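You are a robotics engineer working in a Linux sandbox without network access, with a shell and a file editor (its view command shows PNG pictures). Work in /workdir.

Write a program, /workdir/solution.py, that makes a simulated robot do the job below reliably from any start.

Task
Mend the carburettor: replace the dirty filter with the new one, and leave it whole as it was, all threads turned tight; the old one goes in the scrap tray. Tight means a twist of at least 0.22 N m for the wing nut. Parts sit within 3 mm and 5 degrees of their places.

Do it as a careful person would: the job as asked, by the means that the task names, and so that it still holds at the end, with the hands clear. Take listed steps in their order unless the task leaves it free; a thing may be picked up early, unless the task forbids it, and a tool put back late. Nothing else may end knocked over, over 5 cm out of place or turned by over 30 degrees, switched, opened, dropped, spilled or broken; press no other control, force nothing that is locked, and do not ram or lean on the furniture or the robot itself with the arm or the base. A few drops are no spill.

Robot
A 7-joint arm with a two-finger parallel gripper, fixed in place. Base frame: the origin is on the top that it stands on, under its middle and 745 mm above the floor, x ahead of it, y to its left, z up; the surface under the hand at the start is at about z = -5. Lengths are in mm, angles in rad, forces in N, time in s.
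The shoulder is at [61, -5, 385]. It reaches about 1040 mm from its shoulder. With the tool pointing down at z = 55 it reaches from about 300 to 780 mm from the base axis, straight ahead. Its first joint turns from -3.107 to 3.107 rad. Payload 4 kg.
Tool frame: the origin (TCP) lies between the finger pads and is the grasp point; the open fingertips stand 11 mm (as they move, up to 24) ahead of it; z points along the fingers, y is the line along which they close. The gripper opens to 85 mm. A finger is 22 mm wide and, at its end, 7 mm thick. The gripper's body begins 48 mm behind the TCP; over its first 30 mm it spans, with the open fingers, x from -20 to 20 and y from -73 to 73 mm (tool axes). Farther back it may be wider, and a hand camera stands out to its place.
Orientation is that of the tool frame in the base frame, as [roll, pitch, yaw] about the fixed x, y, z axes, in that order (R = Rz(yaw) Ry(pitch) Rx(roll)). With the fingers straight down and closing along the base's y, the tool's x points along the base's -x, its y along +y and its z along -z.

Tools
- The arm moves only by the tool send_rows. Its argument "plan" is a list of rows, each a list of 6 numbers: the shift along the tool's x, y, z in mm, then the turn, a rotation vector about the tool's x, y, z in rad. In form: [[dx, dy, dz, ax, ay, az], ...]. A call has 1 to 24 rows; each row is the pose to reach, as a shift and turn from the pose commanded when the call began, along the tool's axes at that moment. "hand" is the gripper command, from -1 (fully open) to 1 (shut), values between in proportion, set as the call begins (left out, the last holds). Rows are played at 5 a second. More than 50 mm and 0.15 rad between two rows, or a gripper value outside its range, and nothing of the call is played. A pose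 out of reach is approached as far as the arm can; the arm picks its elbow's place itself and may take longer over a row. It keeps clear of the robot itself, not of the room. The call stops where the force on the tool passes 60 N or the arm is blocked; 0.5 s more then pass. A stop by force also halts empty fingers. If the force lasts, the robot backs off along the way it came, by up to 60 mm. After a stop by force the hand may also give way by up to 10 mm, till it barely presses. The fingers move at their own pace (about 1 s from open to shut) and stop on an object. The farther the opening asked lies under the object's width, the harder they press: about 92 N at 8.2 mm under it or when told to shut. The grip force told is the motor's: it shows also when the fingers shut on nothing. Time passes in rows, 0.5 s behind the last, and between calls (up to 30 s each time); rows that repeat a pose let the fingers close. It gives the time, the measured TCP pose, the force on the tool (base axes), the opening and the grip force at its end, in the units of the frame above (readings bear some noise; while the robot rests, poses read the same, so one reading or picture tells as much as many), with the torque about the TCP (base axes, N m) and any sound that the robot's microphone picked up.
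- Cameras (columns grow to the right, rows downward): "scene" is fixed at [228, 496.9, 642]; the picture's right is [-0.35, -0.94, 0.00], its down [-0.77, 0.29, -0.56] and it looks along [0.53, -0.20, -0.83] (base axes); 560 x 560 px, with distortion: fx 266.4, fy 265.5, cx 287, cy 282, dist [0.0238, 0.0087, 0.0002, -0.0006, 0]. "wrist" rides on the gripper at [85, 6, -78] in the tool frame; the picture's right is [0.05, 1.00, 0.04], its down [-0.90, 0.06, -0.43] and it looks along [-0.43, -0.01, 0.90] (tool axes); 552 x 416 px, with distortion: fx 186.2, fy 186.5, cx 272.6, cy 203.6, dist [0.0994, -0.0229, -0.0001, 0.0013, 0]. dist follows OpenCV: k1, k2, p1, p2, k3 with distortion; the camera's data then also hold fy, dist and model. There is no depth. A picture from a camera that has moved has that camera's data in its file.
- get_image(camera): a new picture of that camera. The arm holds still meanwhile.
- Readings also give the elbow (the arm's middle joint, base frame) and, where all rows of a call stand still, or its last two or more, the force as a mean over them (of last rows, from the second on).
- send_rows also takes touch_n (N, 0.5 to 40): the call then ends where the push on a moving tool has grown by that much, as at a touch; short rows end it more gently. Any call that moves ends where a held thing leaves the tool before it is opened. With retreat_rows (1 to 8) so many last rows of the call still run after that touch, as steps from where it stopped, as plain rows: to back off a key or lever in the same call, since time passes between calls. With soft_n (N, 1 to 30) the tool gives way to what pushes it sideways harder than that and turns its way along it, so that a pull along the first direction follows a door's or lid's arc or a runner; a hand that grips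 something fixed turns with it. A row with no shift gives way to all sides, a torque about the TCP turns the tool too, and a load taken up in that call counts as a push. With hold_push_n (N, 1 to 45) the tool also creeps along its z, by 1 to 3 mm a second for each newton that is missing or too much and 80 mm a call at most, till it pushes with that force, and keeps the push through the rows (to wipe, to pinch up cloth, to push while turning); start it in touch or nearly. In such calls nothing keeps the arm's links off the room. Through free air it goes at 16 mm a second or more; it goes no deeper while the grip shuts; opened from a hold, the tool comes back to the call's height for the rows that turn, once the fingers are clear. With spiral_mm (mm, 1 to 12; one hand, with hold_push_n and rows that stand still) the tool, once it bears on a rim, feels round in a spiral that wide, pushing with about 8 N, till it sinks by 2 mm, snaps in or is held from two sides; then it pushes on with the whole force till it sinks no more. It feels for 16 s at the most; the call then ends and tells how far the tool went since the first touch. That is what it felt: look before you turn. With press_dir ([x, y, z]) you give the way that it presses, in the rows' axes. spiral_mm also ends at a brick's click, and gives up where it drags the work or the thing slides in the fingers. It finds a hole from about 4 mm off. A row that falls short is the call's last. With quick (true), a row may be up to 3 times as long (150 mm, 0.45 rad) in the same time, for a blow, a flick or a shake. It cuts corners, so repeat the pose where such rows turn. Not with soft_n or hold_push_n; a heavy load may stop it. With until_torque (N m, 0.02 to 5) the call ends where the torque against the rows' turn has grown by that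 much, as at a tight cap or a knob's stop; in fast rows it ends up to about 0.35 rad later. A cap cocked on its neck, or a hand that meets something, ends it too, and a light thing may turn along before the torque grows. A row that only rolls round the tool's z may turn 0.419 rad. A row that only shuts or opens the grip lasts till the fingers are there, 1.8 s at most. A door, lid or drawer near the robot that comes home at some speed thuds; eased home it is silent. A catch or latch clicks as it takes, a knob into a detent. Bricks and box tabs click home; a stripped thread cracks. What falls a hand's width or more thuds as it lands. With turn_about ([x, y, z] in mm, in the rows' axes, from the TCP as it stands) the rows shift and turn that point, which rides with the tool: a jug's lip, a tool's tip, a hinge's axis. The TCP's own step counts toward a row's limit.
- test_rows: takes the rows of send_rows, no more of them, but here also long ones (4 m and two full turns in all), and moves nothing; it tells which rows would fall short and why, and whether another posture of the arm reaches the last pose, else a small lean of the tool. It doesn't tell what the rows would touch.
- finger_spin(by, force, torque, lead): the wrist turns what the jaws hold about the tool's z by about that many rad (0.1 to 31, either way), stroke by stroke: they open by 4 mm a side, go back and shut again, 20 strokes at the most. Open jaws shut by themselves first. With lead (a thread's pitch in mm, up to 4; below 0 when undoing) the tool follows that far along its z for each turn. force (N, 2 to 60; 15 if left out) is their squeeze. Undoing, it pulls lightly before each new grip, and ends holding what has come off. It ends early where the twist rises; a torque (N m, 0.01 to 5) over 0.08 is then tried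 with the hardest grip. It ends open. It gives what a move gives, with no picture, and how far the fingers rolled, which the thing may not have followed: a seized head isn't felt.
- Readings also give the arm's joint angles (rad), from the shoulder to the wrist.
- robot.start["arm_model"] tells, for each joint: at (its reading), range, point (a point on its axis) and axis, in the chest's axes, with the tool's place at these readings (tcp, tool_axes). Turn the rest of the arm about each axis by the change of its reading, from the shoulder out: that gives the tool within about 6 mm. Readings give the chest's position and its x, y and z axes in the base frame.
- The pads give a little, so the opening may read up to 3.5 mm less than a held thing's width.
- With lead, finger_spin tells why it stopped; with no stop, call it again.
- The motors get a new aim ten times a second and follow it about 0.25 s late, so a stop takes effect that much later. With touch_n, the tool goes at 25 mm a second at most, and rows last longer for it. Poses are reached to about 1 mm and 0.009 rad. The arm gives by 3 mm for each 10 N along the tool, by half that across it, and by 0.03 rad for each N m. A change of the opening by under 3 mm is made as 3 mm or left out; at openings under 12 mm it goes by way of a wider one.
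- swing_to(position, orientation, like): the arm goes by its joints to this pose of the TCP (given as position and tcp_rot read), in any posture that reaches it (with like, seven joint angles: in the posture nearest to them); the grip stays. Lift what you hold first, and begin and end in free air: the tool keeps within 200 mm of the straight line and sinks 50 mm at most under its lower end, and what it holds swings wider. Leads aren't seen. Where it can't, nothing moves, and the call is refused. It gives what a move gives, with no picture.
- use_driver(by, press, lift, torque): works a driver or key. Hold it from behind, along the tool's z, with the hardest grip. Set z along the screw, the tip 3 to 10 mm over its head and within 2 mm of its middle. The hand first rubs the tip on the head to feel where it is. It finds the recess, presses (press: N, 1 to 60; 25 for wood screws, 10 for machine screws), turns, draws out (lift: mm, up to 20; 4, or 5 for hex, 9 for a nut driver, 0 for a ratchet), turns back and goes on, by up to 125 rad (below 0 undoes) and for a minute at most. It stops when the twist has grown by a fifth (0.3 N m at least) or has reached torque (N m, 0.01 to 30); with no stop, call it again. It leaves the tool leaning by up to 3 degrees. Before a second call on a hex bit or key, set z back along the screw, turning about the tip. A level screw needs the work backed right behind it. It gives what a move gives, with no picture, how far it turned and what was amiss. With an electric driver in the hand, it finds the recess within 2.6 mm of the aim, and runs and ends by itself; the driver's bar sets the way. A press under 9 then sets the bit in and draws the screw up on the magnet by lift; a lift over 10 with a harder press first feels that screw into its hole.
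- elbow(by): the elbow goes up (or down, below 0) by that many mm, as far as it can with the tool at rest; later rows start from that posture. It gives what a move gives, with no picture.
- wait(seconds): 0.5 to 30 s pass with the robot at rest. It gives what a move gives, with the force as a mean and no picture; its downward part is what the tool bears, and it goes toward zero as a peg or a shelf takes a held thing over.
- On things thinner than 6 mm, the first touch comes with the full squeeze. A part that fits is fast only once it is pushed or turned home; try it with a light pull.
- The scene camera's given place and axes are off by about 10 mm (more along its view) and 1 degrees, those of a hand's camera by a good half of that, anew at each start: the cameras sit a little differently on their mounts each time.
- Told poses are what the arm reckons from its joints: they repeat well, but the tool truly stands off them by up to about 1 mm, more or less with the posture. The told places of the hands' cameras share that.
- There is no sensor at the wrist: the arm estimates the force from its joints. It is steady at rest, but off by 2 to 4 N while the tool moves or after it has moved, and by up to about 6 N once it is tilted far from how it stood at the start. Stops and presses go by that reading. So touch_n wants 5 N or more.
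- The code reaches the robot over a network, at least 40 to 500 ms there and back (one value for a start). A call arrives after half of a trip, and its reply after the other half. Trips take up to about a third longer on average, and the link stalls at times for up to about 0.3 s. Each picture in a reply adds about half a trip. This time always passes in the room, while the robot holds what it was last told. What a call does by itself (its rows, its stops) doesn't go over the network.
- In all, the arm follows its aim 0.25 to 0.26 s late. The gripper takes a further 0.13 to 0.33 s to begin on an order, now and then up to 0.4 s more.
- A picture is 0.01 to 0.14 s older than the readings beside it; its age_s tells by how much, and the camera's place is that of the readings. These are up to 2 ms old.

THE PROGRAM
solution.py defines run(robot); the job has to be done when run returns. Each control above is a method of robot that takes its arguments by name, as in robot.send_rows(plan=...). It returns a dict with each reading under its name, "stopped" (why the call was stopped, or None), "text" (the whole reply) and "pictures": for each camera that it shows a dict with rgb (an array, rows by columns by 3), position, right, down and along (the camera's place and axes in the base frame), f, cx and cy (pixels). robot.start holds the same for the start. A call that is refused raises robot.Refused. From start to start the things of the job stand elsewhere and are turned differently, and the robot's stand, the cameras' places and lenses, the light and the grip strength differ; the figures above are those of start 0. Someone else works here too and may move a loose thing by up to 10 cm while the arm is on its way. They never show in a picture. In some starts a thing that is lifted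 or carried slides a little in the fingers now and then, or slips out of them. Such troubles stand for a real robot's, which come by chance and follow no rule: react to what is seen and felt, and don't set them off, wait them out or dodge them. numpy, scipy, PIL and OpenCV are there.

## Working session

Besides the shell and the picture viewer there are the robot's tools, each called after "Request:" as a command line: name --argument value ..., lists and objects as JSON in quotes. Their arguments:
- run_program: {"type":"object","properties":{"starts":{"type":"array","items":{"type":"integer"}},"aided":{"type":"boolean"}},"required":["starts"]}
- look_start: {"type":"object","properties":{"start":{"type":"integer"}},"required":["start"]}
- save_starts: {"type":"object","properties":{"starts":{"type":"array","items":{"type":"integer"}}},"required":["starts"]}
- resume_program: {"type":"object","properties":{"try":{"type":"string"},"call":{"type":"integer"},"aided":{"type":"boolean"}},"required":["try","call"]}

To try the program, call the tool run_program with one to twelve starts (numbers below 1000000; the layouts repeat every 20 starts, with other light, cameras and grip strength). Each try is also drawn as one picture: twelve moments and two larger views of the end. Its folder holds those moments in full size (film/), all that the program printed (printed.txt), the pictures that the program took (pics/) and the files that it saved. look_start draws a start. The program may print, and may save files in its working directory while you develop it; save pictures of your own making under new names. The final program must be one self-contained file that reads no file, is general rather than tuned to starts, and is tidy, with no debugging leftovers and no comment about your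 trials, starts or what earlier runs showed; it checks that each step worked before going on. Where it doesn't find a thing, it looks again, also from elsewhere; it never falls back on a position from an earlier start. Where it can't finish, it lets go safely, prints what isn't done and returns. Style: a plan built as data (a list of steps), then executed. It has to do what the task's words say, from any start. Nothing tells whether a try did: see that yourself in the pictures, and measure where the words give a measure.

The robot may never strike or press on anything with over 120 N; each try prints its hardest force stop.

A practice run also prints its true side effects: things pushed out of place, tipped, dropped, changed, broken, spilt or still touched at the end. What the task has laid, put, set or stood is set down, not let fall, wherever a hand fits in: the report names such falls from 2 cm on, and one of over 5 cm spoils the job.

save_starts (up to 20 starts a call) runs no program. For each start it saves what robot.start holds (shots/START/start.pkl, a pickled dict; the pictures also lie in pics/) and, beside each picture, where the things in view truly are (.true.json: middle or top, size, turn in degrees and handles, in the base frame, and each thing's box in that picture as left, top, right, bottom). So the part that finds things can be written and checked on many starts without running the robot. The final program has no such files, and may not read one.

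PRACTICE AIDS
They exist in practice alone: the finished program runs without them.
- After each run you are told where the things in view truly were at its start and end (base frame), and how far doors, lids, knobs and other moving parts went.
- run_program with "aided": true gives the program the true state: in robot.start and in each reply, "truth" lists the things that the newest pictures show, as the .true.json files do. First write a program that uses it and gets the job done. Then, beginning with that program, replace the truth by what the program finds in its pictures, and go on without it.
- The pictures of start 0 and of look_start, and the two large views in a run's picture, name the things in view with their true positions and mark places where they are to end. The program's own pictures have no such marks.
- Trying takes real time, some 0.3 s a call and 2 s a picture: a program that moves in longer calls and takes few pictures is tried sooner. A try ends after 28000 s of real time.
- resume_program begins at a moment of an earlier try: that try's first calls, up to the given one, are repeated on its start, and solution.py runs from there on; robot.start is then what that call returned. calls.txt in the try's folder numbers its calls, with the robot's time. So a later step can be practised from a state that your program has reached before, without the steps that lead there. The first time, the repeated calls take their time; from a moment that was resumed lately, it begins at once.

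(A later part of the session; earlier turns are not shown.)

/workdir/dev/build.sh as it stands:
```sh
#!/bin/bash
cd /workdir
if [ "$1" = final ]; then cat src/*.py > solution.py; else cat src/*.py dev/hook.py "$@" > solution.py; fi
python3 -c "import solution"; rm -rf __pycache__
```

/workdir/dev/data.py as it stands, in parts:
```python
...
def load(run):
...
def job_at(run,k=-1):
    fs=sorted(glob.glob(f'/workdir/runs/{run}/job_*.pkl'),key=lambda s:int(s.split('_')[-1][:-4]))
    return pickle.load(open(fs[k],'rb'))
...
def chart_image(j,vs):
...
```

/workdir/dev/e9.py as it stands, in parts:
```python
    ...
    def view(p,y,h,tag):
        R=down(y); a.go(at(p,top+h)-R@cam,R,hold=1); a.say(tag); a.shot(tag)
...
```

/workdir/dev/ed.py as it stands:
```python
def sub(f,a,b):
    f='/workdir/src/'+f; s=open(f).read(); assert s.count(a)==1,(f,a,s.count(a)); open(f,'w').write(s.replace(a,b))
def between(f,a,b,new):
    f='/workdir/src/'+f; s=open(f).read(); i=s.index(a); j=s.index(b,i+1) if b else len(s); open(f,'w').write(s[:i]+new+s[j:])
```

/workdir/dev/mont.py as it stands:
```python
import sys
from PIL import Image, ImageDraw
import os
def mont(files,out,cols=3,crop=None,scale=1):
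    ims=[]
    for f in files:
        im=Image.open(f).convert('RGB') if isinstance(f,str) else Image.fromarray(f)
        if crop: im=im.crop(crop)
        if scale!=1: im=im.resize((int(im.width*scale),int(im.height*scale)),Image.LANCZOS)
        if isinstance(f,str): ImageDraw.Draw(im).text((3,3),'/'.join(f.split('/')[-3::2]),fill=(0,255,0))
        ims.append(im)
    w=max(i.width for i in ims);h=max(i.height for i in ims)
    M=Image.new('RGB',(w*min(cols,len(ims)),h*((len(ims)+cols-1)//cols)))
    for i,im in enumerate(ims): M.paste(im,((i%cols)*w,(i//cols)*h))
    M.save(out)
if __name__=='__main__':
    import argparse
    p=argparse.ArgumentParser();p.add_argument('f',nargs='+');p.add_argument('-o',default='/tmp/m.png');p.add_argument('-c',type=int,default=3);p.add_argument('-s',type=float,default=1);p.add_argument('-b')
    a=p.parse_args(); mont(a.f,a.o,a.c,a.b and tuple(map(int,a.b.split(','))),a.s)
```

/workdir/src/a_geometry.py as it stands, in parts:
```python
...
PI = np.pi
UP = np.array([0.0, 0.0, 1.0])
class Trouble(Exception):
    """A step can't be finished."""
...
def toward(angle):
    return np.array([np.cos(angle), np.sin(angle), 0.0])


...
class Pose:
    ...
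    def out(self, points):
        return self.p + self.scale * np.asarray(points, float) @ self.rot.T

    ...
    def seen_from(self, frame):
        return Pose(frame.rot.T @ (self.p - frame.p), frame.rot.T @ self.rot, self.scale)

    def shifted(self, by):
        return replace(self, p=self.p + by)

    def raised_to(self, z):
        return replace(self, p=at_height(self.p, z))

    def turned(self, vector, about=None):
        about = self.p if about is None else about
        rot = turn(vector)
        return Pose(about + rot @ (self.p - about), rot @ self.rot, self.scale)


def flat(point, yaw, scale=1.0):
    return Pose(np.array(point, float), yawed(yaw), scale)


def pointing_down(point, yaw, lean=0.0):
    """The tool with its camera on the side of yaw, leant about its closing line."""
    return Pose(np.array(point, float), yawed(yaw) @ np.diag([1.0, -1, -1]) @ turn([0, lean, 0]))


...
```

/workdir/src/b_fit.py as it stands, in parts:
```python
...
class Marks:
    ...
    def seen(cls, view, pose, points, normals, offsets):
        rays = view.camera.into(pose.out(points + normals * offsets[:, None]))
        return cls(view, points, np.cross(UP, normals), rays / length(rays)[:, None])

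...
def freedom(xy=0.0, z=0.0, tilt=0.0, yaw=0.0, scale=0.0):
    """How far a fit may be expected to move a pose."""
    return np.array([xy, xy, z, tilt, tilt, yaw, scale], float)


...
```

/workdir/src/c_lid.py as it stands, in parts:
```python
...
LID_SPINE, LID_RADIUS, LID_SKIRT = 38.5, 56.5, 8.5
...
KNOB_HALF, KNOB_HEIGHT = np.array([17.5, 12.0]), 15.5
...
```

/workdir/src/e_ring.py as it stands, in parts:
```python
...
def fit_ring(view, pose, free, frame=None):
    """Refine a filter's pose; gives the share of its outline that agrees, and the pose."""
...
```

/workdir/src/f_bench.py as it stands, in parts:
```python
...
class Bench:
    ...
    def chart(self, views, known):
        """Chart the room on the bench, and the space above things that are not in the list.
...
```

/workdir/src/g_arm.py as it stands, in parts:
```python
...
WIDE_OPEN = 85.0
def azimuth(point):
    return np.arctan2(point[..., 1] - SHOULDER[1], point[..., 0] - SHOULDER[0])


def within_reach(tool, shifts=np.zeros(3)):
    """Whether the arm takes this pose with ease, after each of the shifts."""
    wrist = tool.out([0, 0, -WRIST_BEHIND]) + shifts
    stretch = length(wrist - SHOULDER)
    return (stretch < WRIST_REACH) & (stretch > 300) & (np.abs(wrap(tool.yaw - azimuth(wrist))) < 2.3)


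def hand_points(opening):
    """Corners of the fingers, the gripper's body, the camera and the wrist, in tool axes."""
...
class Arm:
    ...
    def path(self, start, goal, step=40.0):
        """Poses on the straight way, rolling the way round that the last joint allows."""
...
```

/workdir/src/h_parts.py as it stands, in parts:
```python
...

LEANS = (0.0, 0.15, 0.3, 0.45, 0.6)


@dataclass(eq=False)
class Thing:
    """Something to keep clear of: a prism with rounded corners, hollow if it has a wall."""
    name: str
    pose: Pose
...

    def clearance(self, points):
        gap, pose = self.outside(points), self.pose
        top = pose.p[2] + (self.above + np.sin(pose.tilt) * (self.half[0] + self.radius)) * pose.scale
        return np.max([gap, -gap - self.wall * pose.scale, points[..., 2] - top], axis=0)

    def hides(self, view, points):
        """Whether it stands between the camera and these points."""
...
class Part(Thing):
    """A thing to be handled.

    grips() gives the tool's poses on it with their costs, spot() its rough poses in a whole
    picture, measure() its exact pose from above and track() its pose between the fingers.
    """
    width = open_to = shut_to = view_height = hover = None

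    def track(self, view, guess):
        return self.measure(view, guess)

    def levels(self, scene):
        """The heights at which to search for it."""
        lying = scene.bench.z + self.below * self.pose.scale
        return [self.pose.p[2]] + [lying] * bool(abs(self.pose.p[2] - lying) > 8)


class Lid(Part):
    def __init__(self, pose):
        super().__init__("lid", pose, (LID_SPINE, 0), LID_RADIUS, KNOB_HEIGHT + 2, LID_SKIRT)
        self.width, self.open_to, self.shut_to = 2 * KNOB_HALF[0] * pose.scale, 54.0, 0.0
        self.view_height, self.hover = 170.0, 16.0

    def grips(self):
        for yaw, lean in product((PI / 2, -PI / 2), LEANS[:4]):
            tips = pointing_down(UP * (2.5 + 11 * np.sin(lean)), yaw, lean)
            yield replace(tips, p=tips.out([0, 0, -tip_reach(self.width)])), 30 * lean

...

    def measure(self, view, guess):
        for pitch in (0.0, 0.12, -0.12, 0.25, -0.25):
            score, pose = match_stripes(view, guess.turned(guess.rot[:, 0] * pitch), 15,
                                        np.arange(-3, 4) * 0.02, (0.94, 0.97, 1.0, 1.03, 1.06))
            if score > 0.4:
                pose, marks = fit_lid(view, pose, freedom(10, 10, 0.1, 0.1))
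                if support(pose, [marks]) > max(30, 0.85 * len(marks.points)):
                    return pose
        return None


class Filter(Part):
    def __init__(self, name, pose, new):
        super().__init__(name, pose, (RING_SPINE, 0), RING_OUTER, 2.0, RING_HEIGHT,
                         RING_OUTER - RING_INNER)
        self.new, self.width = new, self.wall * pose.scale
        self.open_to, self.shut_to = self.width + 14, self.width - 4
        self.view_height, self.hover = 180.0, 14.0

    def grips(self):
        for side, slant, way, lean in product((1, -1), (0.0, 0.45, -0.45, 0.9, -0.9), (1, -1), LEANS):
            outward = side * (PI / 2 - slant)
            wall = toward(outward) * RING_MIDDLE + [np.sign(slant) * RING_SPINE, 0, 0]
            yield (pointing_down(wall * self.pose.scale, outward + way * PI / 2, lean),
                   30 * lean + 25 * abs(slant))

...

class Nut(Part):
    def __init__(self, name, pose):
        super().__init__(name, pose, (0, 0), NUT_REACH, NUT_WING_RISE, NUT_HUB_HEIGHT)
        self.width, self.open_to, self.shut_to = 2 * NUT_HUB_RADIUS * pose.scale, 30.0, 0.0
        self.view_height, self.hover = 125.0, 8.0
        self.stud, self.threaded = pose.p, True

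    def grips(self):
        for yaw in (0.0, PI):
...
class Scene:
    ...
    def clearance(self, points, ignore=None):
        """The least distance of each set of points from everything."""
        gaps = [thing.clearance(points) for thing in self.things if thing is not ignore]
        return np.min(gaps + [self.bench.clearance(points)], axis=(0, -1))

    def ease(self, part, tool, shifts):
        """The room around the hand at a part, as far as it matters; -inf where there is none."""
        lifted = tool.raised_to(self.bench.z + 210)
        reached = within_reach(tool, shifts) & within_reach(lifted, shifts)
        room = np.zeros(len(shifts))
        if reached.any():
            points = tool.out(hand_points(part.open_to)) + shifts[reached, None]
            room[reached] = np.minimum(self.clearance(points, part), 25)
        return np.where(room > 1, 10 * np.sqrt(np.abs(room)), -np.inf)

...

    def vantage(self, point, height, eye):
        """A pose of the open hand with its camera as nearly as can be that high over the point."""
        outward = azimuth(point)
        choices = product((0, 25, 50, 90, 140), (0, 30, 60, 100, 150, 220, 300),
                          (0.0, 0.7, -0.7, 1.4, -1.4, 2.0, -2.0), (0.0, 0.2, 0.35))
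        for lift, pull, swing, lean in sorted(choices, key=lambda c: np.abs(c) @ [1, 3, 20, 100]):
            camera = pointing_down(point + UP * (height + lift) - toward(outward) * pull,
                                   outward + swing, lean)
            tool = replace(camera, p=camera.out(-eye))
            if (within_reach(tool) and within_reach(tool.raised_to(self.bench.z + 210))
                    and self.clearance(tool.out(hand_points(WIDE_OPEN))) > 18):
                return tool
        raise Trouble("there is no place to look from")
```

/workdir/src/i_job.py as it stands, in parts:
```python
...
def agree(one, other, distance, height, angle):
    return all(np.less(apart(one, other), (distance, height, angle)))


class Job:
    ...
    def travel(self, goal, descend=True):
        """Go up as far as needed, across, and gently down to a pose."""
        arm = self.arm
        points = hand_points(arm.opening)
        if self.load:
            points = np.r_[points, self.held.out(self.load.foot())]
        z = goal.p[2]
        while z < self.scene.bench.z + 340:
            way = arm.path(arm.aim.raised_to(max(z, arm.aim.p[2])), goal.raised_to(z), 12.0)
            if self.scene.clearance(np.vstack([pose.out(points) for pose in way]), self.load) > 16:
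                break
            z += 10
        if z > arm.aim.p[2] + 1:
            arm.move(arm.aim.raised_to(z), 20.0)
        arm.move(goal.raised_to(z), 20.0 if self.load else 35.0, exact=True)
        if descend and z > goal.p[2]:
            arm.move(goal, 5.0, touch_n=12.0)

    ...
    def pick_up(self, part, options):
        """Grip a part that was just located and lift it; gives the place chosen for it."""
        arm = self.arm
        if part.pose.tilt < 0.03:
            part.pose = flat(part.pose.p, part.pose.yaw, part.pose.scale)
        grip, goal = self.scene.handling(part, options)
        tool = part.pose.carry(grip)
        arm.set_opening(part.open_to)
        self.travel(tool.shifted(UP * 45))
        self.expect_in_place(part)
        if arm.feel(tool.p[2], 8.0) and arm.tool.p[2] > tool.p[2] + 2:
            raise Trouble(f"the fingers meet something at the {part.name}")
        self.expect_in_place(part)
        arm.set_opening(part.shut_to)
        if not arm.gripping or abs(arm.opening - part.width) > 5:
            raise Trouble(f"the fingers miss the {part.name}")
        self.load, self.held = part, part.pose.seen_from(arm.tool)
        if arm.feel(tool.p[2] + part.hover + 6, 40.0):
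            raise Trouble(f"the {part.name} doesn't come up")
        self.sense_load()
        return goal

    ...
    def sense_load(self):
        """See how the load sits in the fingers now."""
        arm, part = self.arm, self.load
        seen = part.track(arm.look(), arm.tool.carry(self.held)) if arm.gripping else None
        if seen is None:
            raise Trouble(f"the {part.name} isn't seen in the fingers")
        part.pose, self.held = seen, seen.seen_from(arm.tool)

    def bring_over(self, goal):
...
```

```bash
cd /workdir && ls runs/00[5-9]*; grep -h -i -E "torque" runs/00[4-9]*/printed.txt runs/00[4-9]*/trace.txt 2>/dev/null | cut -c1-260 | head -12
```

```text
runs/005_start0:
calls.txt
film
film.png
log.pkl
pics
printed.txt
solution.py

runs/006_start0:
calls.txt
film
film.png
log.pkl
pics
printed.txt
solution.py

runs/007_start0:
calls.txt
film
film.png
log.pkl
pics
printed.txt
solution.py

runs/008_start0:
calls.txt
film
film.png
log.pkl
pics
printed.txt
solution.py

runs/009_start0:
calls.txt
film
film.png
log.pkl
pics
printed.txt
solution.py
## turn 4 t 377.1 p [541.3 294.8 140.3] yaw 33.7 tilt [0.1 0.2] F [-0.8, -0.3, 1.1] M [-0.16, 0.02, -0.04] w 31.7 g 53.3 q7 0.112 stopped in row 5: the torque grew by the amount asked; the commanded pose is now the measured one
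## turn 13 t 463.0 p [540.7 295.6 136.3] yaw 168.4 tilt [-0.1  0.2] F [-1.8, -1.1, 1.8] M [0.14, -0.01, -0.34] w 31.7 g 53.8 q7 1.684 stopped in row 6: the torque grew by the amount asked; the commanded pose is now the measured one
```

```bash
cd /workdir && tail -32 runs/009_start0/printed.txt | cut -c1-170
```

```text
## pull t 281.0 p [541.8 295.4 145.1] e [-0.2  0.4  0. ] yaw 129.9 F [-0.5, -1.6, 0.0] Mz -0.08 w 13.3 g 91.6 q7 1.107 stops so far: 1, the hardest at 62 N stopped in row
## turn13 t 289.6 p [542.1 295.2 146.7] e [0.1 0.2 0.7] yaw 129.9 F [-2.9, -1.5, 1.0] Mz -0.11 w 13.3 g 91.7 q7 1.119 stops so far: 1, the hardest at 62 N
## pull t 291.0 p [542.4 294.6 154.2] e [ 0.4 -0.4  0.2] yaw 129.9 F [-0.6, -0.8, 0.3] Mz 0.03 w 13.3 g 91.8 q7 1.124 stops so far: 1, the hardest at 62 N
      wing nut [426.0, 265.0, 3.0] 59.0 0 [-5.0, 12.0]
      wing nut [543.0, 294.0, 137.0] 136.0 1 [128.0, 146.0]
      wing nut [426.0, 265.0, 3.0] 59.0 0 [-5.0, 12.0]
      wing nut [387.0, 311.0, 18.0] 60.0 0 [9.0, 27.0]
## down t 299.0 p [386.3 311.2  20.4] e [-0.2  0.7  0. ] yaw 40.0 F [-0.2, -0.9, 1.5] Mz -0.09 w 13.0 g 91.9 q7 -0.696 stops so far: 1, the hardest at 62 N stopped in row
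      wing nut [426.0, 265.0, 3.0] 59.0 0 [-5.0, 12.0]
      wing nut [387.0, 311.0, 3.0] 60.0 0 [-5.0, 12.0]
      wing nut [426.0, 265.0, 3.0] 59.0 0 [-5.0, 12.0]
      wing nut [387.0, 311.0, 3.0] 60.0 0 [-5.0, 12.0]
      air cleaner lid [580.0, 250.0, 116.0] 130.0 0 [104.0, 129.0]
## knob t 316.4 p [580.3 250.5 138.6] e [ 0.3 -0.5 -0.4] yaw 39.9 F [1.0, -0.5, 1.2] Mz 0.04 w 34.9 g 91.9 q7 -0.215 stops so far: 1, the hardest at 62 N
## lift t 318.3 p [580.2 250.7 162.8] e [ 0.2 -0.3 -0.2] yaw 40.0 F [1.5, -1.4, -0.1] Mz -0.14 w 34.9 g 91.8 q7 -0.195 stops so far: 1, the hardest at 62 N
      air cleaner lid [580.0, 250.0, 141.0] 130.0 0 [129.0, 153.0]
   fix [ 0.03 -0.17 -0.9 ] [ 2.75  2.31 -0.13]
## lid down t 327.0 p [498.8 131.   28.9] e [0.3 0.6 0. ] yaw 40.0 F [-0.5, -0.6, -1.9] Mz -0.04 w 34.9 g 91.9 q7 -0.375 stops so far: 1, the hardest at 62 N stopped in r
      air cleaner lid [499.0, 131.0, 7.0] 130.0 0 [-5.0, 19.0]
      dirty filter [580.0, 250.0, 88.0] 130.0 0 [66.0, 109.0]
      dirty filter [580.0, 250.0, 88.0] 130.0 0 [66.0, 109.0]
      dirty filter [580.0, 250.0, 88.0] 130.0 0 [66.0, 109.0]
   fix [ 0.93 -0.24 -0.4 ] [1.79 0.97 0.07]
      dirty filter [580.0, 250.0, 88.0] 130.0 0 [66.0, 109.0]
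   fix [ 1.93  1.9  17.1 ] [ 4.44 -2.8   1.87]
## w28 t 354.1 p [617.4 278.  127.2] e [ 5.2  0.  17.2] yaw 39.7 F [-7.6, -8.3, 49.7] Mz -0.1 w 32.0 g 23.4 q7 -0.162 stops so far: 1, the hardest at 62 N
## w24 t 356.0 p [617.5 277.9 128.8] e [ 5.3 -0.1 18.8] yaw 39.8 F [-8.2, -8.7, 53.6] Mz -0.15 w 26.3 g 19.3 q7 -0.161 stops so far: 1, the hardest at 62 N
## w20 t 358.1 p [617.8 278.3 127.4] e [ 5.6  0.3 17.4] yaw 39.7 F [-5.9, -6.5, 48.0] Mz -0.35 w 31.3 g 22.4 q7 -0.164 stops so far: 1, the hardest at 62 N
## w16 t 363.7 p [618.5 277.6 130.8] e [ 6.3 -0.4 20.8] yaw 39.6 F [-8.4, -10.1, 54.7] Mz -0.07 w 18.7 g 13.6 q7 -0.164 stops so far: 1, the hardest at 62 N
## w12 t 365.4 p [618.4 277.9 131.8] e [ 6.2 -0.1 21.8] yaw 39.7 F [-7.7, -10.0, 56.6] Mz 0.06 w 13.3 g 8.8 q7 -0.161 stops so far: 1, the hardest at 62 N
## lift t 368.2 p [612.2 278.8 133.4] e [0. 0. 0.] yaw 39.8 F [-0.6, -0.7, 3.2] Mz 0.05 w 13.3 g 0.1 q7 -0.155 stops so far: 1, the hardest at 62 N stopped in row 9: the 
      dirty filter [579.0, 251.0, 87.0] 130.0 0 [66.0, 109.0]
```

```bash
cd /workdir && for r in 002 003 004 005 006 007 008; do f=$(ls runs/${r}_*/printed.txt 2>/dev/null | head -1); [ -n "$f" ] && grep -E "Mz -?([1-9]|0\.[5-9])|M \[[^]]*, -?([1-9]|0\.[5-9])[.0-9]*\]" $f | cut -c1-150 | head -5 | sed "s/^/$r /"; done
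```

```text
007 ## t t 465.4 p [540.6 295.8 136.2] yaw 161.7 tilt [0.2 0.2] F [0.3, -1.1, 2.8] M [0.09, -0.16, 0.62] w 31.7 g 54.2 q7 1.571
007 ## t t 466.2 p [541.1 295.7 136.1] yaw 158.7 tilt [0.1 0. ] F [3.6, -1.2, 2.3] M [0.18, 0.27, 0.7] w 31.7 g 54.0 q7 1.525
007 ## t t 467.0 p [541.7 295.1 136. ] yaw 155.9 tilt [ 0.1 -0.1] F [2.3, -0.3, 2.4] M [-0.23, 0.0, 0.58] w 31.7 g 53.4 q7 1.473
007 ## t t 467.9 p [542.2 295.1 136.5] yaw 153.0 tilt [0.2 0.1] F [3.4, -1.9, 1.6] M [0.01, -0.03, 0.73] w 31.7 g 49.1 q7 1.426
007 ## t t 469.1 p [542.9 294.6 136.4] yaw 149.9 tilt [0.4 0. ] F [4.8, -1.0, 1.5] M [0.1, -0.09, 0.6] w 31.7 g 53.0 q7 1.375
```

```bash
cd /workdir && python3 - <<'E'
import sys; sys.path.insert(0,'dev')
from ed import *
H='h_parts.py'; J='i_job.py'
sub(H,'''LEANS = (0.0, 0.15, 0.3, 0.45, 0.6)
''','''LEANS = (0.0, 0.15, 0.3, 0.45, 0.6)


def either_way(step, count):
    """Multiples of a step on both sides of zero, the smallest first."""
    return sorted(np.arange(-count, count + 1) * step, key=abs)
''')
sub(H,'''    def track(self, view, guess):
        return self.measure(view, guess)

''','')
sub(H,'''    picture, measure() its exact pose from above and track() its pose between the fingers.
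''','''    picture, measure() its exact pose from above, and track() its pose at the fingers, open or shut.
''')
sub(H,'LID_RADIUS, KNOB_HEIGHT + 2, LID_SKIRT)','LID_RADIUS, 0.0, LID_SKIRT)')
sub(H,'''    def grips(self):
        for yaw, lean in product((PI / 2''','''    def clearance(self, points):
        knob = Thing("knob", self.pose, KNOB_HALF, 0.0, KNOB_HEIGHT)
        return np.minimum(super().clearance(points), knob.clearance(points))

    def grips(self):
        for yaw, lean in product((PI / 2''')
sub(H,'for pitch in (0.0, 0.12, -0.12, 0.25, -0.25):','for pitch in either_way(0.125, 6):')
sub(H,'''                    return pose
        return None

''','''                    return pose
        return None

    track = measure

''')
sub(H,'self.width + 14, self.width - 4','self.width + 14, self.width - 7')
sub(H,'30 * lean + 25 * abs(slant))','30 * lean + (50 if self.new else 25) * abs(slant))')
between(H,'''    def measure(self, view, guess):
        fits = []''','class Nut','''    def best_fit(self, view, guesses, free, frame=None):
        fits = []
        for guess in guesses:
            fits.append(fit_ring(view, guess, free, frame))
            if fits[-1][0] > (0.85 if self.new else 0.72):
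                break
        share, pose = max(fits, key=lambda f: f[0])
        return pose if share > (0.68 if self.new else 0.52) else None

    def measure(self, view, guess):
        guesses = (guess.turned(guess.rot @ [roll, pitch, 0])
                   for roll, pitch in product(either_way(0.2, 2), repeat=2))
        pose = self.best_fit(view, guesses, freedom(10, 10, 0.1, 0.1))
        if pose and pose.tilt < 0.08:
            _, pose = fit_ring(view, flat(pose.p, pose.yaw, pose.scale), freedom(10, 10, 0, 0.1))
        return pose

    def track(self, view, guess):
        """Shut fingers let it slide along the pads only, and pitch about their closing line."""
        if view.opening > self.width + 4:
            return self.best_fit(view, [guess], freedom(10, 0, 0, 0.02))
        tool = view.tool
        guesses = (guess.turned(tool.rot[:, 1] * pitch, tool.out([0, 0, 15]))
                   .shifted(tool.rot @ [slide, 0, sag])
                   for pitch, slide, sag in product(either_way(0.15, 5), either_way(9, 2), (0, 8)))
        return self.best_fit(view, guesses, np.array([10, 0, 5, 0, 0.1, 0, 0]), tool)


''')
sub(H,'''        room = np.zeros(len(shifts))
        if reached.any():
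            points = tool.out(hand_points(part.open_to)) + shifts[reached, None]
            room[reached] = np.minimum(self.clearance(points, part), 25)
''','''        room, points = np.zeros(len(shifts)), tool.out(hand_points(part.open_to))
        if reached.any() and points[:, 2].min() > self.bench.z - 4:
            room[reached] = np.minimum(self.clearance(points + shifts[reached, None], part), 25)
''')
between(H,'    def vantage(',None,'''    def vantage(self, point, height, eye):
        """A pose of the open hand with its camera as nearly as can be that high over the point."""
        outward, best_lean = azimuth(point), 0.25 if height > 150 else 0.0

        def cost(choice):
            lift, pull, swing, lean = choice
            off_middle = lean - best_lean - np.arctan2(pull, height + lift)
            return np.abs([lift, pull, swing, off_middle]) @ [1, 3, 20, 150]

        choices = product((0, 25, 50, 90, 140, 220), (-30, 0, 30, 60, 100, 150, 220, 300),
                          either_way(0.7, 3), (0.0, 0.12, 0.25, 0.4, 0.55))
        for lift, pull, swing, lean in sorted(choices, key=cost):
            camera = pointing_down(point + UP * (height + lift) - toward(outward) * pull,
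                                   outward + swing, lean)
            tool = replace(camera, p=camera.out(-eye))
            if (within_reach(tool) and within_reach(tool.raised_to(self.bench.z + 210))
                    and self.clearance(tool.out(hand_points(WIDE_OPEN))) > 18):
                return tool
        raise Trouble("there is no place to look from")


''')
between(J,'''        z = goal.p[2]
        while''','        if z > arm.aim.p[2] + 1:','''        rooms = {}
        for z in goal.p[2] + np.arange(0, 340, 10):
            way = arm.path(arm.aim.raised_to(max(z, arm.aim.p[2])), goal.raised_to(z), 12.0)
            if rooms and z > 210 and not (within_reach(way[0]) and within_reach(way[-1])):
                break
            rooms[z] = self.scene.clearance(np.vstack([p.out(points) for p in way]), self.load)
            if rooms[z] > 16:
                break
        z = max(rooms, key=lambda level: rooms[level] - 0.05 * level)
''')
sub(J,'''        self.load, self.held = part, part.pose.seen_from(arm.tool)
''','''        centred = part.pose.seen_from(tool)
        self.load = part
        self.held = centred.shifted((part.pose.seen_from(arm.tool).p - centred.p) * [1, 0, 1])
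''')
sub(J,'''        part.pose, self.held = seen, seen.seen_from(arm.tool)
''','''        before, part.pose, self.held = self.held, seen, seen.seen_from(arm.tool)
        if not agree(before, self.held, 12.0, 10.0, 0.15):
            raise Trouble(f"the {part.name} has slid far in the fingers")
''')
E
dev/build.sh && python3 - <<'E'
import sys; sys.path.insert(0,'/workdir/dev')
from data import *
ims=[]
for k in (0,1,2,3,4,6):
    r='013_start%d'%k; j=job_at(r,3); vs=load('runs/'+r)
    j.scene.bench.chart([v for v in vs if 'survey_bench' in v.tag],j.scene.things)
    B=j.scene.bench; B.space=B.space[[0]*7+[5]+[0]*8+[24]]
    ims.append(chart_image(j,vs))
mont(ims,'/tmp/m.png',3)
E
```

```text
(no output)
```

View /tmp/m.png

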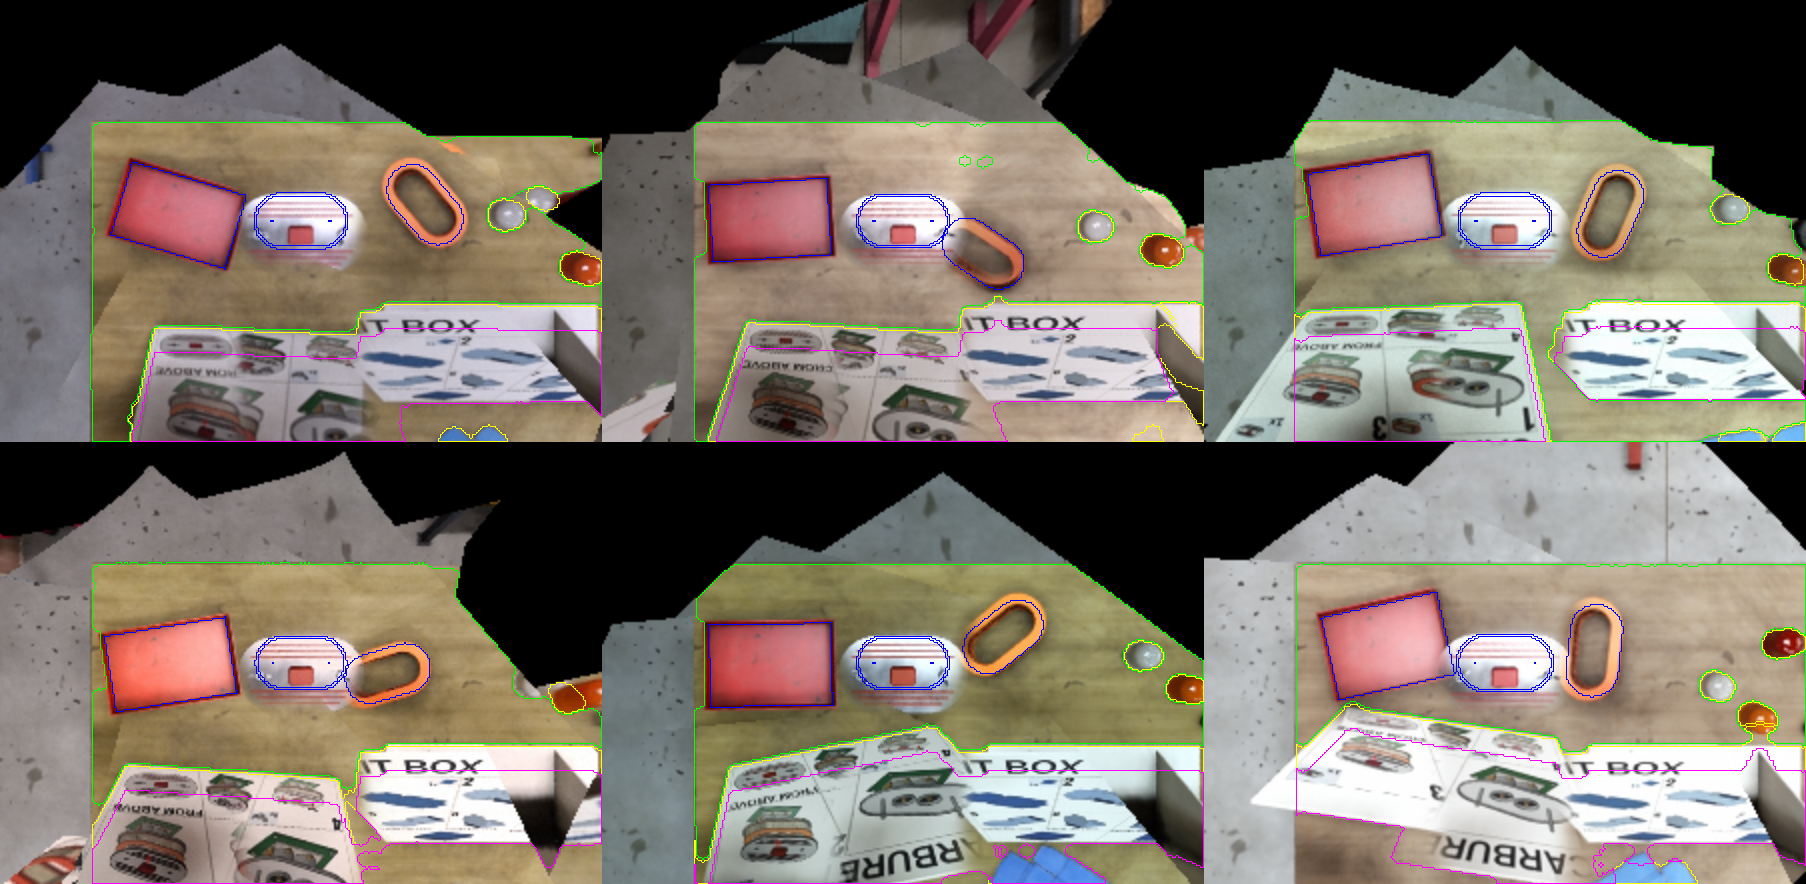

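Request:
run_program --starts '[0,1,2,3,4,6]' --aided true

```text
start 0: the program ran to its end; ended at 582 s after 278 calls; force stops 0; side effects: none; picture: runs/014_start0/film.png
truly, at the start (base frame, mm): new filter middle [766.0, 82.0, 16.0], turned -100.0 degrees; air cleaner lid middle [580.0, 251.0, 116.0], turned 130.0 degrees; wing nut middle [617.0, 207.0, 122.0], turned 25.0 degrees; wing nut middle [542.0, 295.0, 122.0], turned 130.0 degrees; dirty filter middle [580.0, 251.0, 88.0], turned 130.0 degrees; scrap tray top [431.0, 445.0, -1.0], turned 113.0 degrees; carburettor leaflet middle [285.0, 111.0, 127.0], turned 128.0 degrees; scrap tray middle [431.0, 445.0, 10.0], turned 113.0 degrees
truly, at the end (base frame, mm): new filter middle [808.0, 129.0, 16.0], turned 43.0 degrees; air cleaner lid middle [478.0, 168.0, 7.0], turned 130.0 degrees; wing nut middle [306.0, 385.0, 1.0], turned 109.0 degrees; wing nut middle [636.0, 94.0, 3.0], turned -75.0 degrees; dirty filter middle [435.0, 447.0, 20.0], turned -66.0 degrees; scrap tray top [431.0, 445.0, -1.0], turned 113.0 degrees; white lens middle [851.0, -51.0, 18.0], turned 118.0 degrees; red lens middle [938.0, -141.0, 18.0], turned 130.0 degrees; kit box leaflet middle [624.0, -208.0, 127.0], turned -50.0 degrees; orange lens middle [864.0, -227.0, 18.0], turned 175.0 degrees
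truly, parts that move: blue kit box left front ear turns from 90 (shut) to 0 (open) degrees: -0 at the start, -0 to -0 on the way, -0 at the end; blue kit box front wall turns from 90 (shut) to 0 (open) degrees: -0 at the start, -0 to -0 on the way, -0 at the end; blue kit box inner wall turns from 90 (shut) to 0 (open) degrees: -0 at the start, -0 to -0 on the way, -0 at the end; blue kit box wall top turns from 90 (shut) to 0 (open) degrees: -0 at the start, -0 to -0 on the way, -0 at the end
take off the right wing nut: stopped in row 24: the held thing left the tool; the commande
fit the new filter: the new filter is no longer where it was
fit the new filter: the new filter has slid far in the fingers
fit the new filter: row 1 steps farther than a row can; nothing moved
Not done: fit the new filter; put the lid back; screw the left wing nut tight; screw the r

start 1: the program ran to its end; ended at 1116 s after 484 calls; force stops 0; side effects: none; picture: runs/014_start1/film.png
truly, at the start (base frame, mm): new filter middle [526.0, -394.0, 15.0], turned -121.0 degrees; air cleaner lid middle [585.0, -231.0, 114.0], turned 92.0 degrees; wing nut middle [587.0, -288.0, 120.0], turned 92.0 degrees; wing nut middle [582.0, -174.0, 121.0], turned -126.0 degrees; dirty filter middle [585.0, -231.0, 86.0], turned 92.0 degrees; scrap tray top [576.0, 35.0, -2.0], turned 96.0 degrees; carburettor leaflet middle [273.0, -138.0, 127.0], turned 90.0 degrees; scrap tray middle [576.0, 35.0, 10.0], turned 96.0 degrees
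truly, at the end (base frame, mm): new filter middle [585.0, -231.0, 86.0], turned 92.0 degrees; air cleaner lid middle [585.0, -232.0, 114.0], turned 92.0 degrees; wing nut middle [587.0, -288.0, 120.0], turned -149.0 degrees; wing nut middle [582.0, -174.0, 120.0], turned 19.0 degrees; dirty filter middle [581.0, 32.0, 20.0], turned -84.0 degrees; scrap tray top [576.0, 35.0, -2.0], turned 96.0 degrees; carburettor leaflet middle [273.0, -138.0, 127.0], turned 90.0 degrees; scrap tray middle [576.0, 35.0, 10.0], turned 96.0 degrees
truly, parts that move: blue kit box left front ear turns from 90 (shut) to 0 (open) degrees: -0 at the start, -0 to -0 on the way, -0 at the end; blue kit box left side turns from 90 (shut) to 0 (open) degrees: 0 at the start, 0 to 0 on the way, 0 at the end; blue kit box left back ear turns from 90 (shut) to 0 (open) degrees: 0 at the start, 0 to 0 on the way, 0 at the end
fit the new filter: the new filter isn't seen in the fingers
fit the new filter: the new filter bears on something too soon
The filter is replaced and both wing nuts are tight.

start 2: the program ran to its end; ended at 688 s after 310 calls; force stops 0; side effects: none; picture: runs/014_start2/film.png
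truly, at the start (base frame, mm): new filter middle [767.0, 74.0, 13.0], turned 18.0 degrees; air cleaner lid middle [616.0, 224.0, 114.0], turned 132.0 degrees; wing nut middle [655.0, 180.0, 119.0], turned 132.0 degrees; wing nut middle [577.0, 267.0, 121.0], turned -129.0 degrees; dirty filter middle [616.0, 224.0, 85.0], turned 132.0 degrees; scrap tray top [469.0, 438.0, -5.0], turned 141.0 degrees; kit box leaflet middle [673.0, -234.0, 124.0], turned -48.0 degrees; hub bearing middle [333.0, -107.0, 2.0], turned -18.0 degrees; carburettor leaflet middle [298.0, 178.0, 124.0], turned 133.0 degrees; dust cap middle [250.0, -102.0, 2.0], turned -54.0 degrees; blue kit box left front ear middle [431.0, -310.0, -7.0], turned to -0.0 degrees (shut 90.0, open 0.0)
truly, at the end (base frame, mm): new filter middle [616.0, 224.0, 85.0], turned -48.0 degrees; air cleaner lid middle [616.0, 224.0, 114.0], turned 131.0 degrees; wing nut middle [666.0, 372.0, 0.0], turned 70.0 degrees; wing nut middle [762.0, -65.0, 0.0], turned 61.0 degrees; dirty filter middle [469.0, 440.0, 17.0], turned -40.0 degrees; scrap tray top [469.0, 438.0, -5.0], turned 141.0 degrees; white lens middle [925.0, -93.0, 16.0], turned -176.0 degrees; kit box leaflet middle [673.0, -234.0, 124.0], turned -48.0 degrees; red lens middle [1007.0, -136.0, 16.0], turned 91.0 degrees; orange lens middle [914.0, -257.0, 16.0], turned 150.0 degrees
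truly, parts that move: blue kit box left front ear turns from 90 (shut) to 0 (open) degrees: -0 at the start, -0 to -0 on the way, -0 at the end; blue kit box left side turns from 90 (shut) to 0 (open) degrees: 0 at the start, 0 to 0 on the way, 0 at the end; blue kit box left back ear turns from 90 (shut) to 0 (open) degrees: 0 at the start, 0 to 0 on the way, 0 at the end; blue kit box left lid wing turns from 90 (shut) to 0 (open) degrees: 0 at the start, 0 to 0 on the way, 0 at the end
screw the left wing nut tight: the hand has no room or reach for the left wing nut
screw the left wing nut tight: the hand has no room or reach for the left wing nut
screw the left wing nut tight: the hand has no room or reach for the left wing nut
Not done: screw the left wing nut tight; screw the right wing nut tight; stand clear.

start 3: the program ran to its end; ended at 1522 s after 632 calls; force stops 0; side effects: none; picture: runs/014_start3/film.png
truly, at the start (base frame, mm): new filter middle [585.0, -377.0, 13.0], turned -68.0 degrees; air cleaner lid middle [590.0, -204.0, 110.0], turned 96.0 degrees; wing nut middle [595.0, -260.0, 116.0], turned -111.0 degrees; wing nut middle [584.0, -148.0, 116.0], turned 96.0 degrees; dirty filter middle [590.0, -204.0, 82.0], turned 96.0 degrees; scrap tray top [560.0, 54.0, -4.0], turned 105.0 degrees; carburettor leaflet middle [264.0, -92.0, 125.0], turned 92.0 degrees; scrap tray middle [560.0, 54.0, 6.0], turned 105.0 degrees
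truly, at the end (base frame, mm): new filter middle [590.0, -203.0, 82.0], turned 96.0 degrees; air cleaner lid middle [590.0, -203.0, 110.0], turned 96.0 degrees; wing nut middle [595.0, -260.0, 116.0], turned -123.0 degrees; wing nut middle [584.0, -148.0, 116.0], turned -119.0 degrees; dirty filter middle [568.0, 43.0, 17.0], turned -75.0 degrees; scrap tray top [560.0, 54.0, -4.0], turned 105.0 degrees; carburettor leaflet middle [264.0, -92.0, 125.0], turned 92.0 degrees; scrap tray middle [560.0, 54.0, 6.0], turned 105.0 degrees
truly, parts that move: blue kit box left front ear turns from 90 (shut) to 0 (open) degrees: -0 at the start, -0 to -0 on the way, -0 at the end; blue kit box left side turns from 90 (shut) to 0 (open) degrees: 0 at the start, 0 to 0 on the way, 0 at the end; blue kit box inner wall turns from 90 (shut) to 0 (open) degrees: 0 at the start, 0 to 0 on the way, 0 at the end; blue kit box wall top turns from 90 (shut) to 0 (open) degrees: -0 at the start, -0 to -0 on the way, -0 at the end
fit the new filter: the new filter has slid far in the fingers
fit the new filter: the arm falls short
screw the right wing nut tight: the right wing nut doesn't take the thread
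The filter is replaced and both wing nuts are tight.

start 4: the program ran to its end; ended at 534 s after 277 calls; force stops 0; side effects: none; picture: runs/014_start4/film.png
truly, at the start (base frame, mm): new filter middle [663.0, -486.0, 12.0], turned 125.0 degrees; air cleaner lid middle [627.0, -282.0, 111.0], turned 86.0 degrees; wing nut middle [623.0, -339.0, 117.0], turned -171.0 degrees; wing nut middle [632.0, -224.0, 118.0], turned 52.0 degrees; dirty filter middle [627.0, -282.0, 83.0], turned 86.0 degrees; scrap tray top [642.0, -18.0, -6.0], turned 87.0 degrees; blue kit box inner wall middle [157.0, -435.0, -8.0], turned to -0.0 degrees (shut 90.0, open 0.0); blue kit box wall top middle [141.0, -457.0, -8.0], turned to -0.0 degrees (shut 90.0, open 0.0); hub bearing middle [94.0, -335.0, 1.0], turned -83.0 degrees; blue kit box front wall middle [124.0, -479.0, -8.0], turned to -0.0 degrees (shut 90.0, open 0.0); kit box leaflet middle [338.0, -641.0, 123.0], turned -94.0 degrees; blue kit box left front ear middle [212.0, -546.0, -8.0], turned to -0.0 degrees (shut 90.0, open 0.0); dust cap middle [139.0, -241.0, 1.0], turned -85.0 degrees; blue kit box right front ear middle [36.0, -410.0, -8.0], turned to -0.0 degrees (shut 90.0, open 0.0); carburettor leaflet middle [375.0, -142.0, 123.0], turned 97.0 degrees; axle nut middle [1.0, -351.0, -1.0], turned -35.0 degrees
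truly, at the end (base frame, mm): new filter middle [628.0, -282.0, 83.0], turned 86.0 degrees; air cleaner lid middle [567.0, -629.0, 2.0], turned -5.0 degrees; wing nut middle [520.0, -430.0, -1.0], turned -22.0 degrees; wing nut middle [528.0, -503.0, -1.0], turned 2.0 degrees; dirty filter middle [644.0, -19.0, 16.0], turned -94.0 degrees; scrap tray top [642.0, -18.0, -6.0], turned 87.0 degrees; kit box leaflet middle [338.0, -641.0, 123.0], turned -94.0 degrees; white lens middle [605.0, -752.0, 15.0], turned 37.0 degrees; orange lens middle [534.0, -831.0, 15.0], turned 39.0 degrees; red lens middle [647.0, -861.0, 15.0], turned 75.0 degrees; blue kit box left front ear middle [212.0, -546.0, -8.0], turned to -0.0 degrees (shut 90.0, open 0.0); blue kit box left side middle [147.0, -631.0, -8.0], turned to 0.0 degrees (shut 90.0, open 0.0)
truly, parts that move: blue kit box inner wall turns from 90 (shut) to 0 (open) degrees: -0 at the start, -0 to -0 on the way, -0 at the end; blue kit box wall top turns from 90 (shut) to 0 (open) degrees: -0 at the start, -0 to -0 on the way, -0 at the end; blue kit box front wall turns from 90 (shut) to 0 (open) degrees: -0 at the start, -0 to -0 on the way, -0 at the end; blue kit box left front ear turns from 90 (shut) to 0 (open) degrees: -0 at the start, -0 to -0 on the way, -0 at the end; blue kit box right front ear turns from 90 (shut) to 0 (open) degrees: -0 at the start, -0 to -0 on the way, -0 at the end; blue kit box left side turns from 90 (shut) to 0 (open) degrees: 0 at the start, 0 to 0 on the way, 0 at the end
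put the lid back: the hand has no room or reach for the lid
put the lid back: the hand has no room or reach for the lid
put the lid back: the hand has no room or reach for the lid
Not done: put the lid back; screw the left wing nut tight; screw the right wing nut tight;

start 6: the program ran to its end; ended at 783 s after 360 calls; force stops 0; side effects: none; picture: runs/014_start6/film.png
truly, at the start (base frame, mm): new filter middle [159.0, -776.0, 20.0], turned -53.0 degrees; air cleaner lid middle [271.0, -634.0, 124.0], turned 44.0 degrees; wing nut middle [228.0, -676.0, 130.0], turned 44.0 degrees; wing nut middle [315.0, -593.0, 131.0], turned 79.0 degrees; dirty filter middle [271.0, -634.0, 94.0], turned 44.0 degrees; scrap tray top [464.0, -497.0, 2.0], turned 56.0 degrees; carburettor leaflet middle [210.0, -395.0, 131.0], turned 35.0 degrees; hub bearing middle [-81.0, -381.0, 10.0], turned -80.0 degrees; dust cap middle [-77.0, -285.0, 9.0], turned -86.0 degrees
truly, at the end (base frame, mm): new filter middle [272.0, -635.0, 94.0], turned -136.0 degrees; air cleaner lid middle [139.0, -829.0, 10.0], turned -1.0 degrees; wing nut middle [100.0, -647.0, 7.0], turned 90.0 degrees; wing nut middle [48.0, -698.0, 7.0], turned -67.0 degrees; dirty filter middle [475.0, -505.0, 24.0], turned 56.0 degrees; scrap tray top [464.0, -497.0, 2.0], turned 56.0 degrees; white lens middle [-62.0, -890.0, 21.0], turned 52.0 degrees; orange lens middle [-161.0, -899.0, 21.0], turned 61.0 degrees; red lens middle [-97.0, -1037.0, 21.0], turned 47.0 degrees; kit box leaflet middle [-184.0, -707.0, 131.0], turned -136.0 degrees; carburettor leaflet middle [210.0, -395.0, 131.0], turned 35.0 degrees
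truly, parts that move: blue kit box inner wall turns from 90 (shut) to 0 (open) degrees: -0 at the start, -0 to -0 on the way, -0 at the end; blue kit box wall top turns from 90 (shut) to 0 (open) degrees: -0 at the start, -0 to -0 on the way, -0 at the end; blue kit box left front ear turns from 90 (shut) to 0 (open) degrees: -0 at the start, -0 to -0 on the way, -0 at the end; blue kit box front wall turns from 90 (shut) to 0 (open) degrees: -0 at the start, -0 to -0 on the way, -0 at the end; blue kit box right front ear turns from 90 (shut) to 0 (open) degrees: -0 at the start, -0 to -0 on the way, -0 at the end
take off the lid: the lid isn't seen in the fingers
fit the new filter: the new filter bears on something too soon
put the lid back: the lid isn't seen in the fingers
put the lid back: the lid isn't seen in the fingers
put the lid back: the lid isn't seen in the fingers
Not done: put the lid back; screw the left wing nut tight; screw the right wing nut tight;
```

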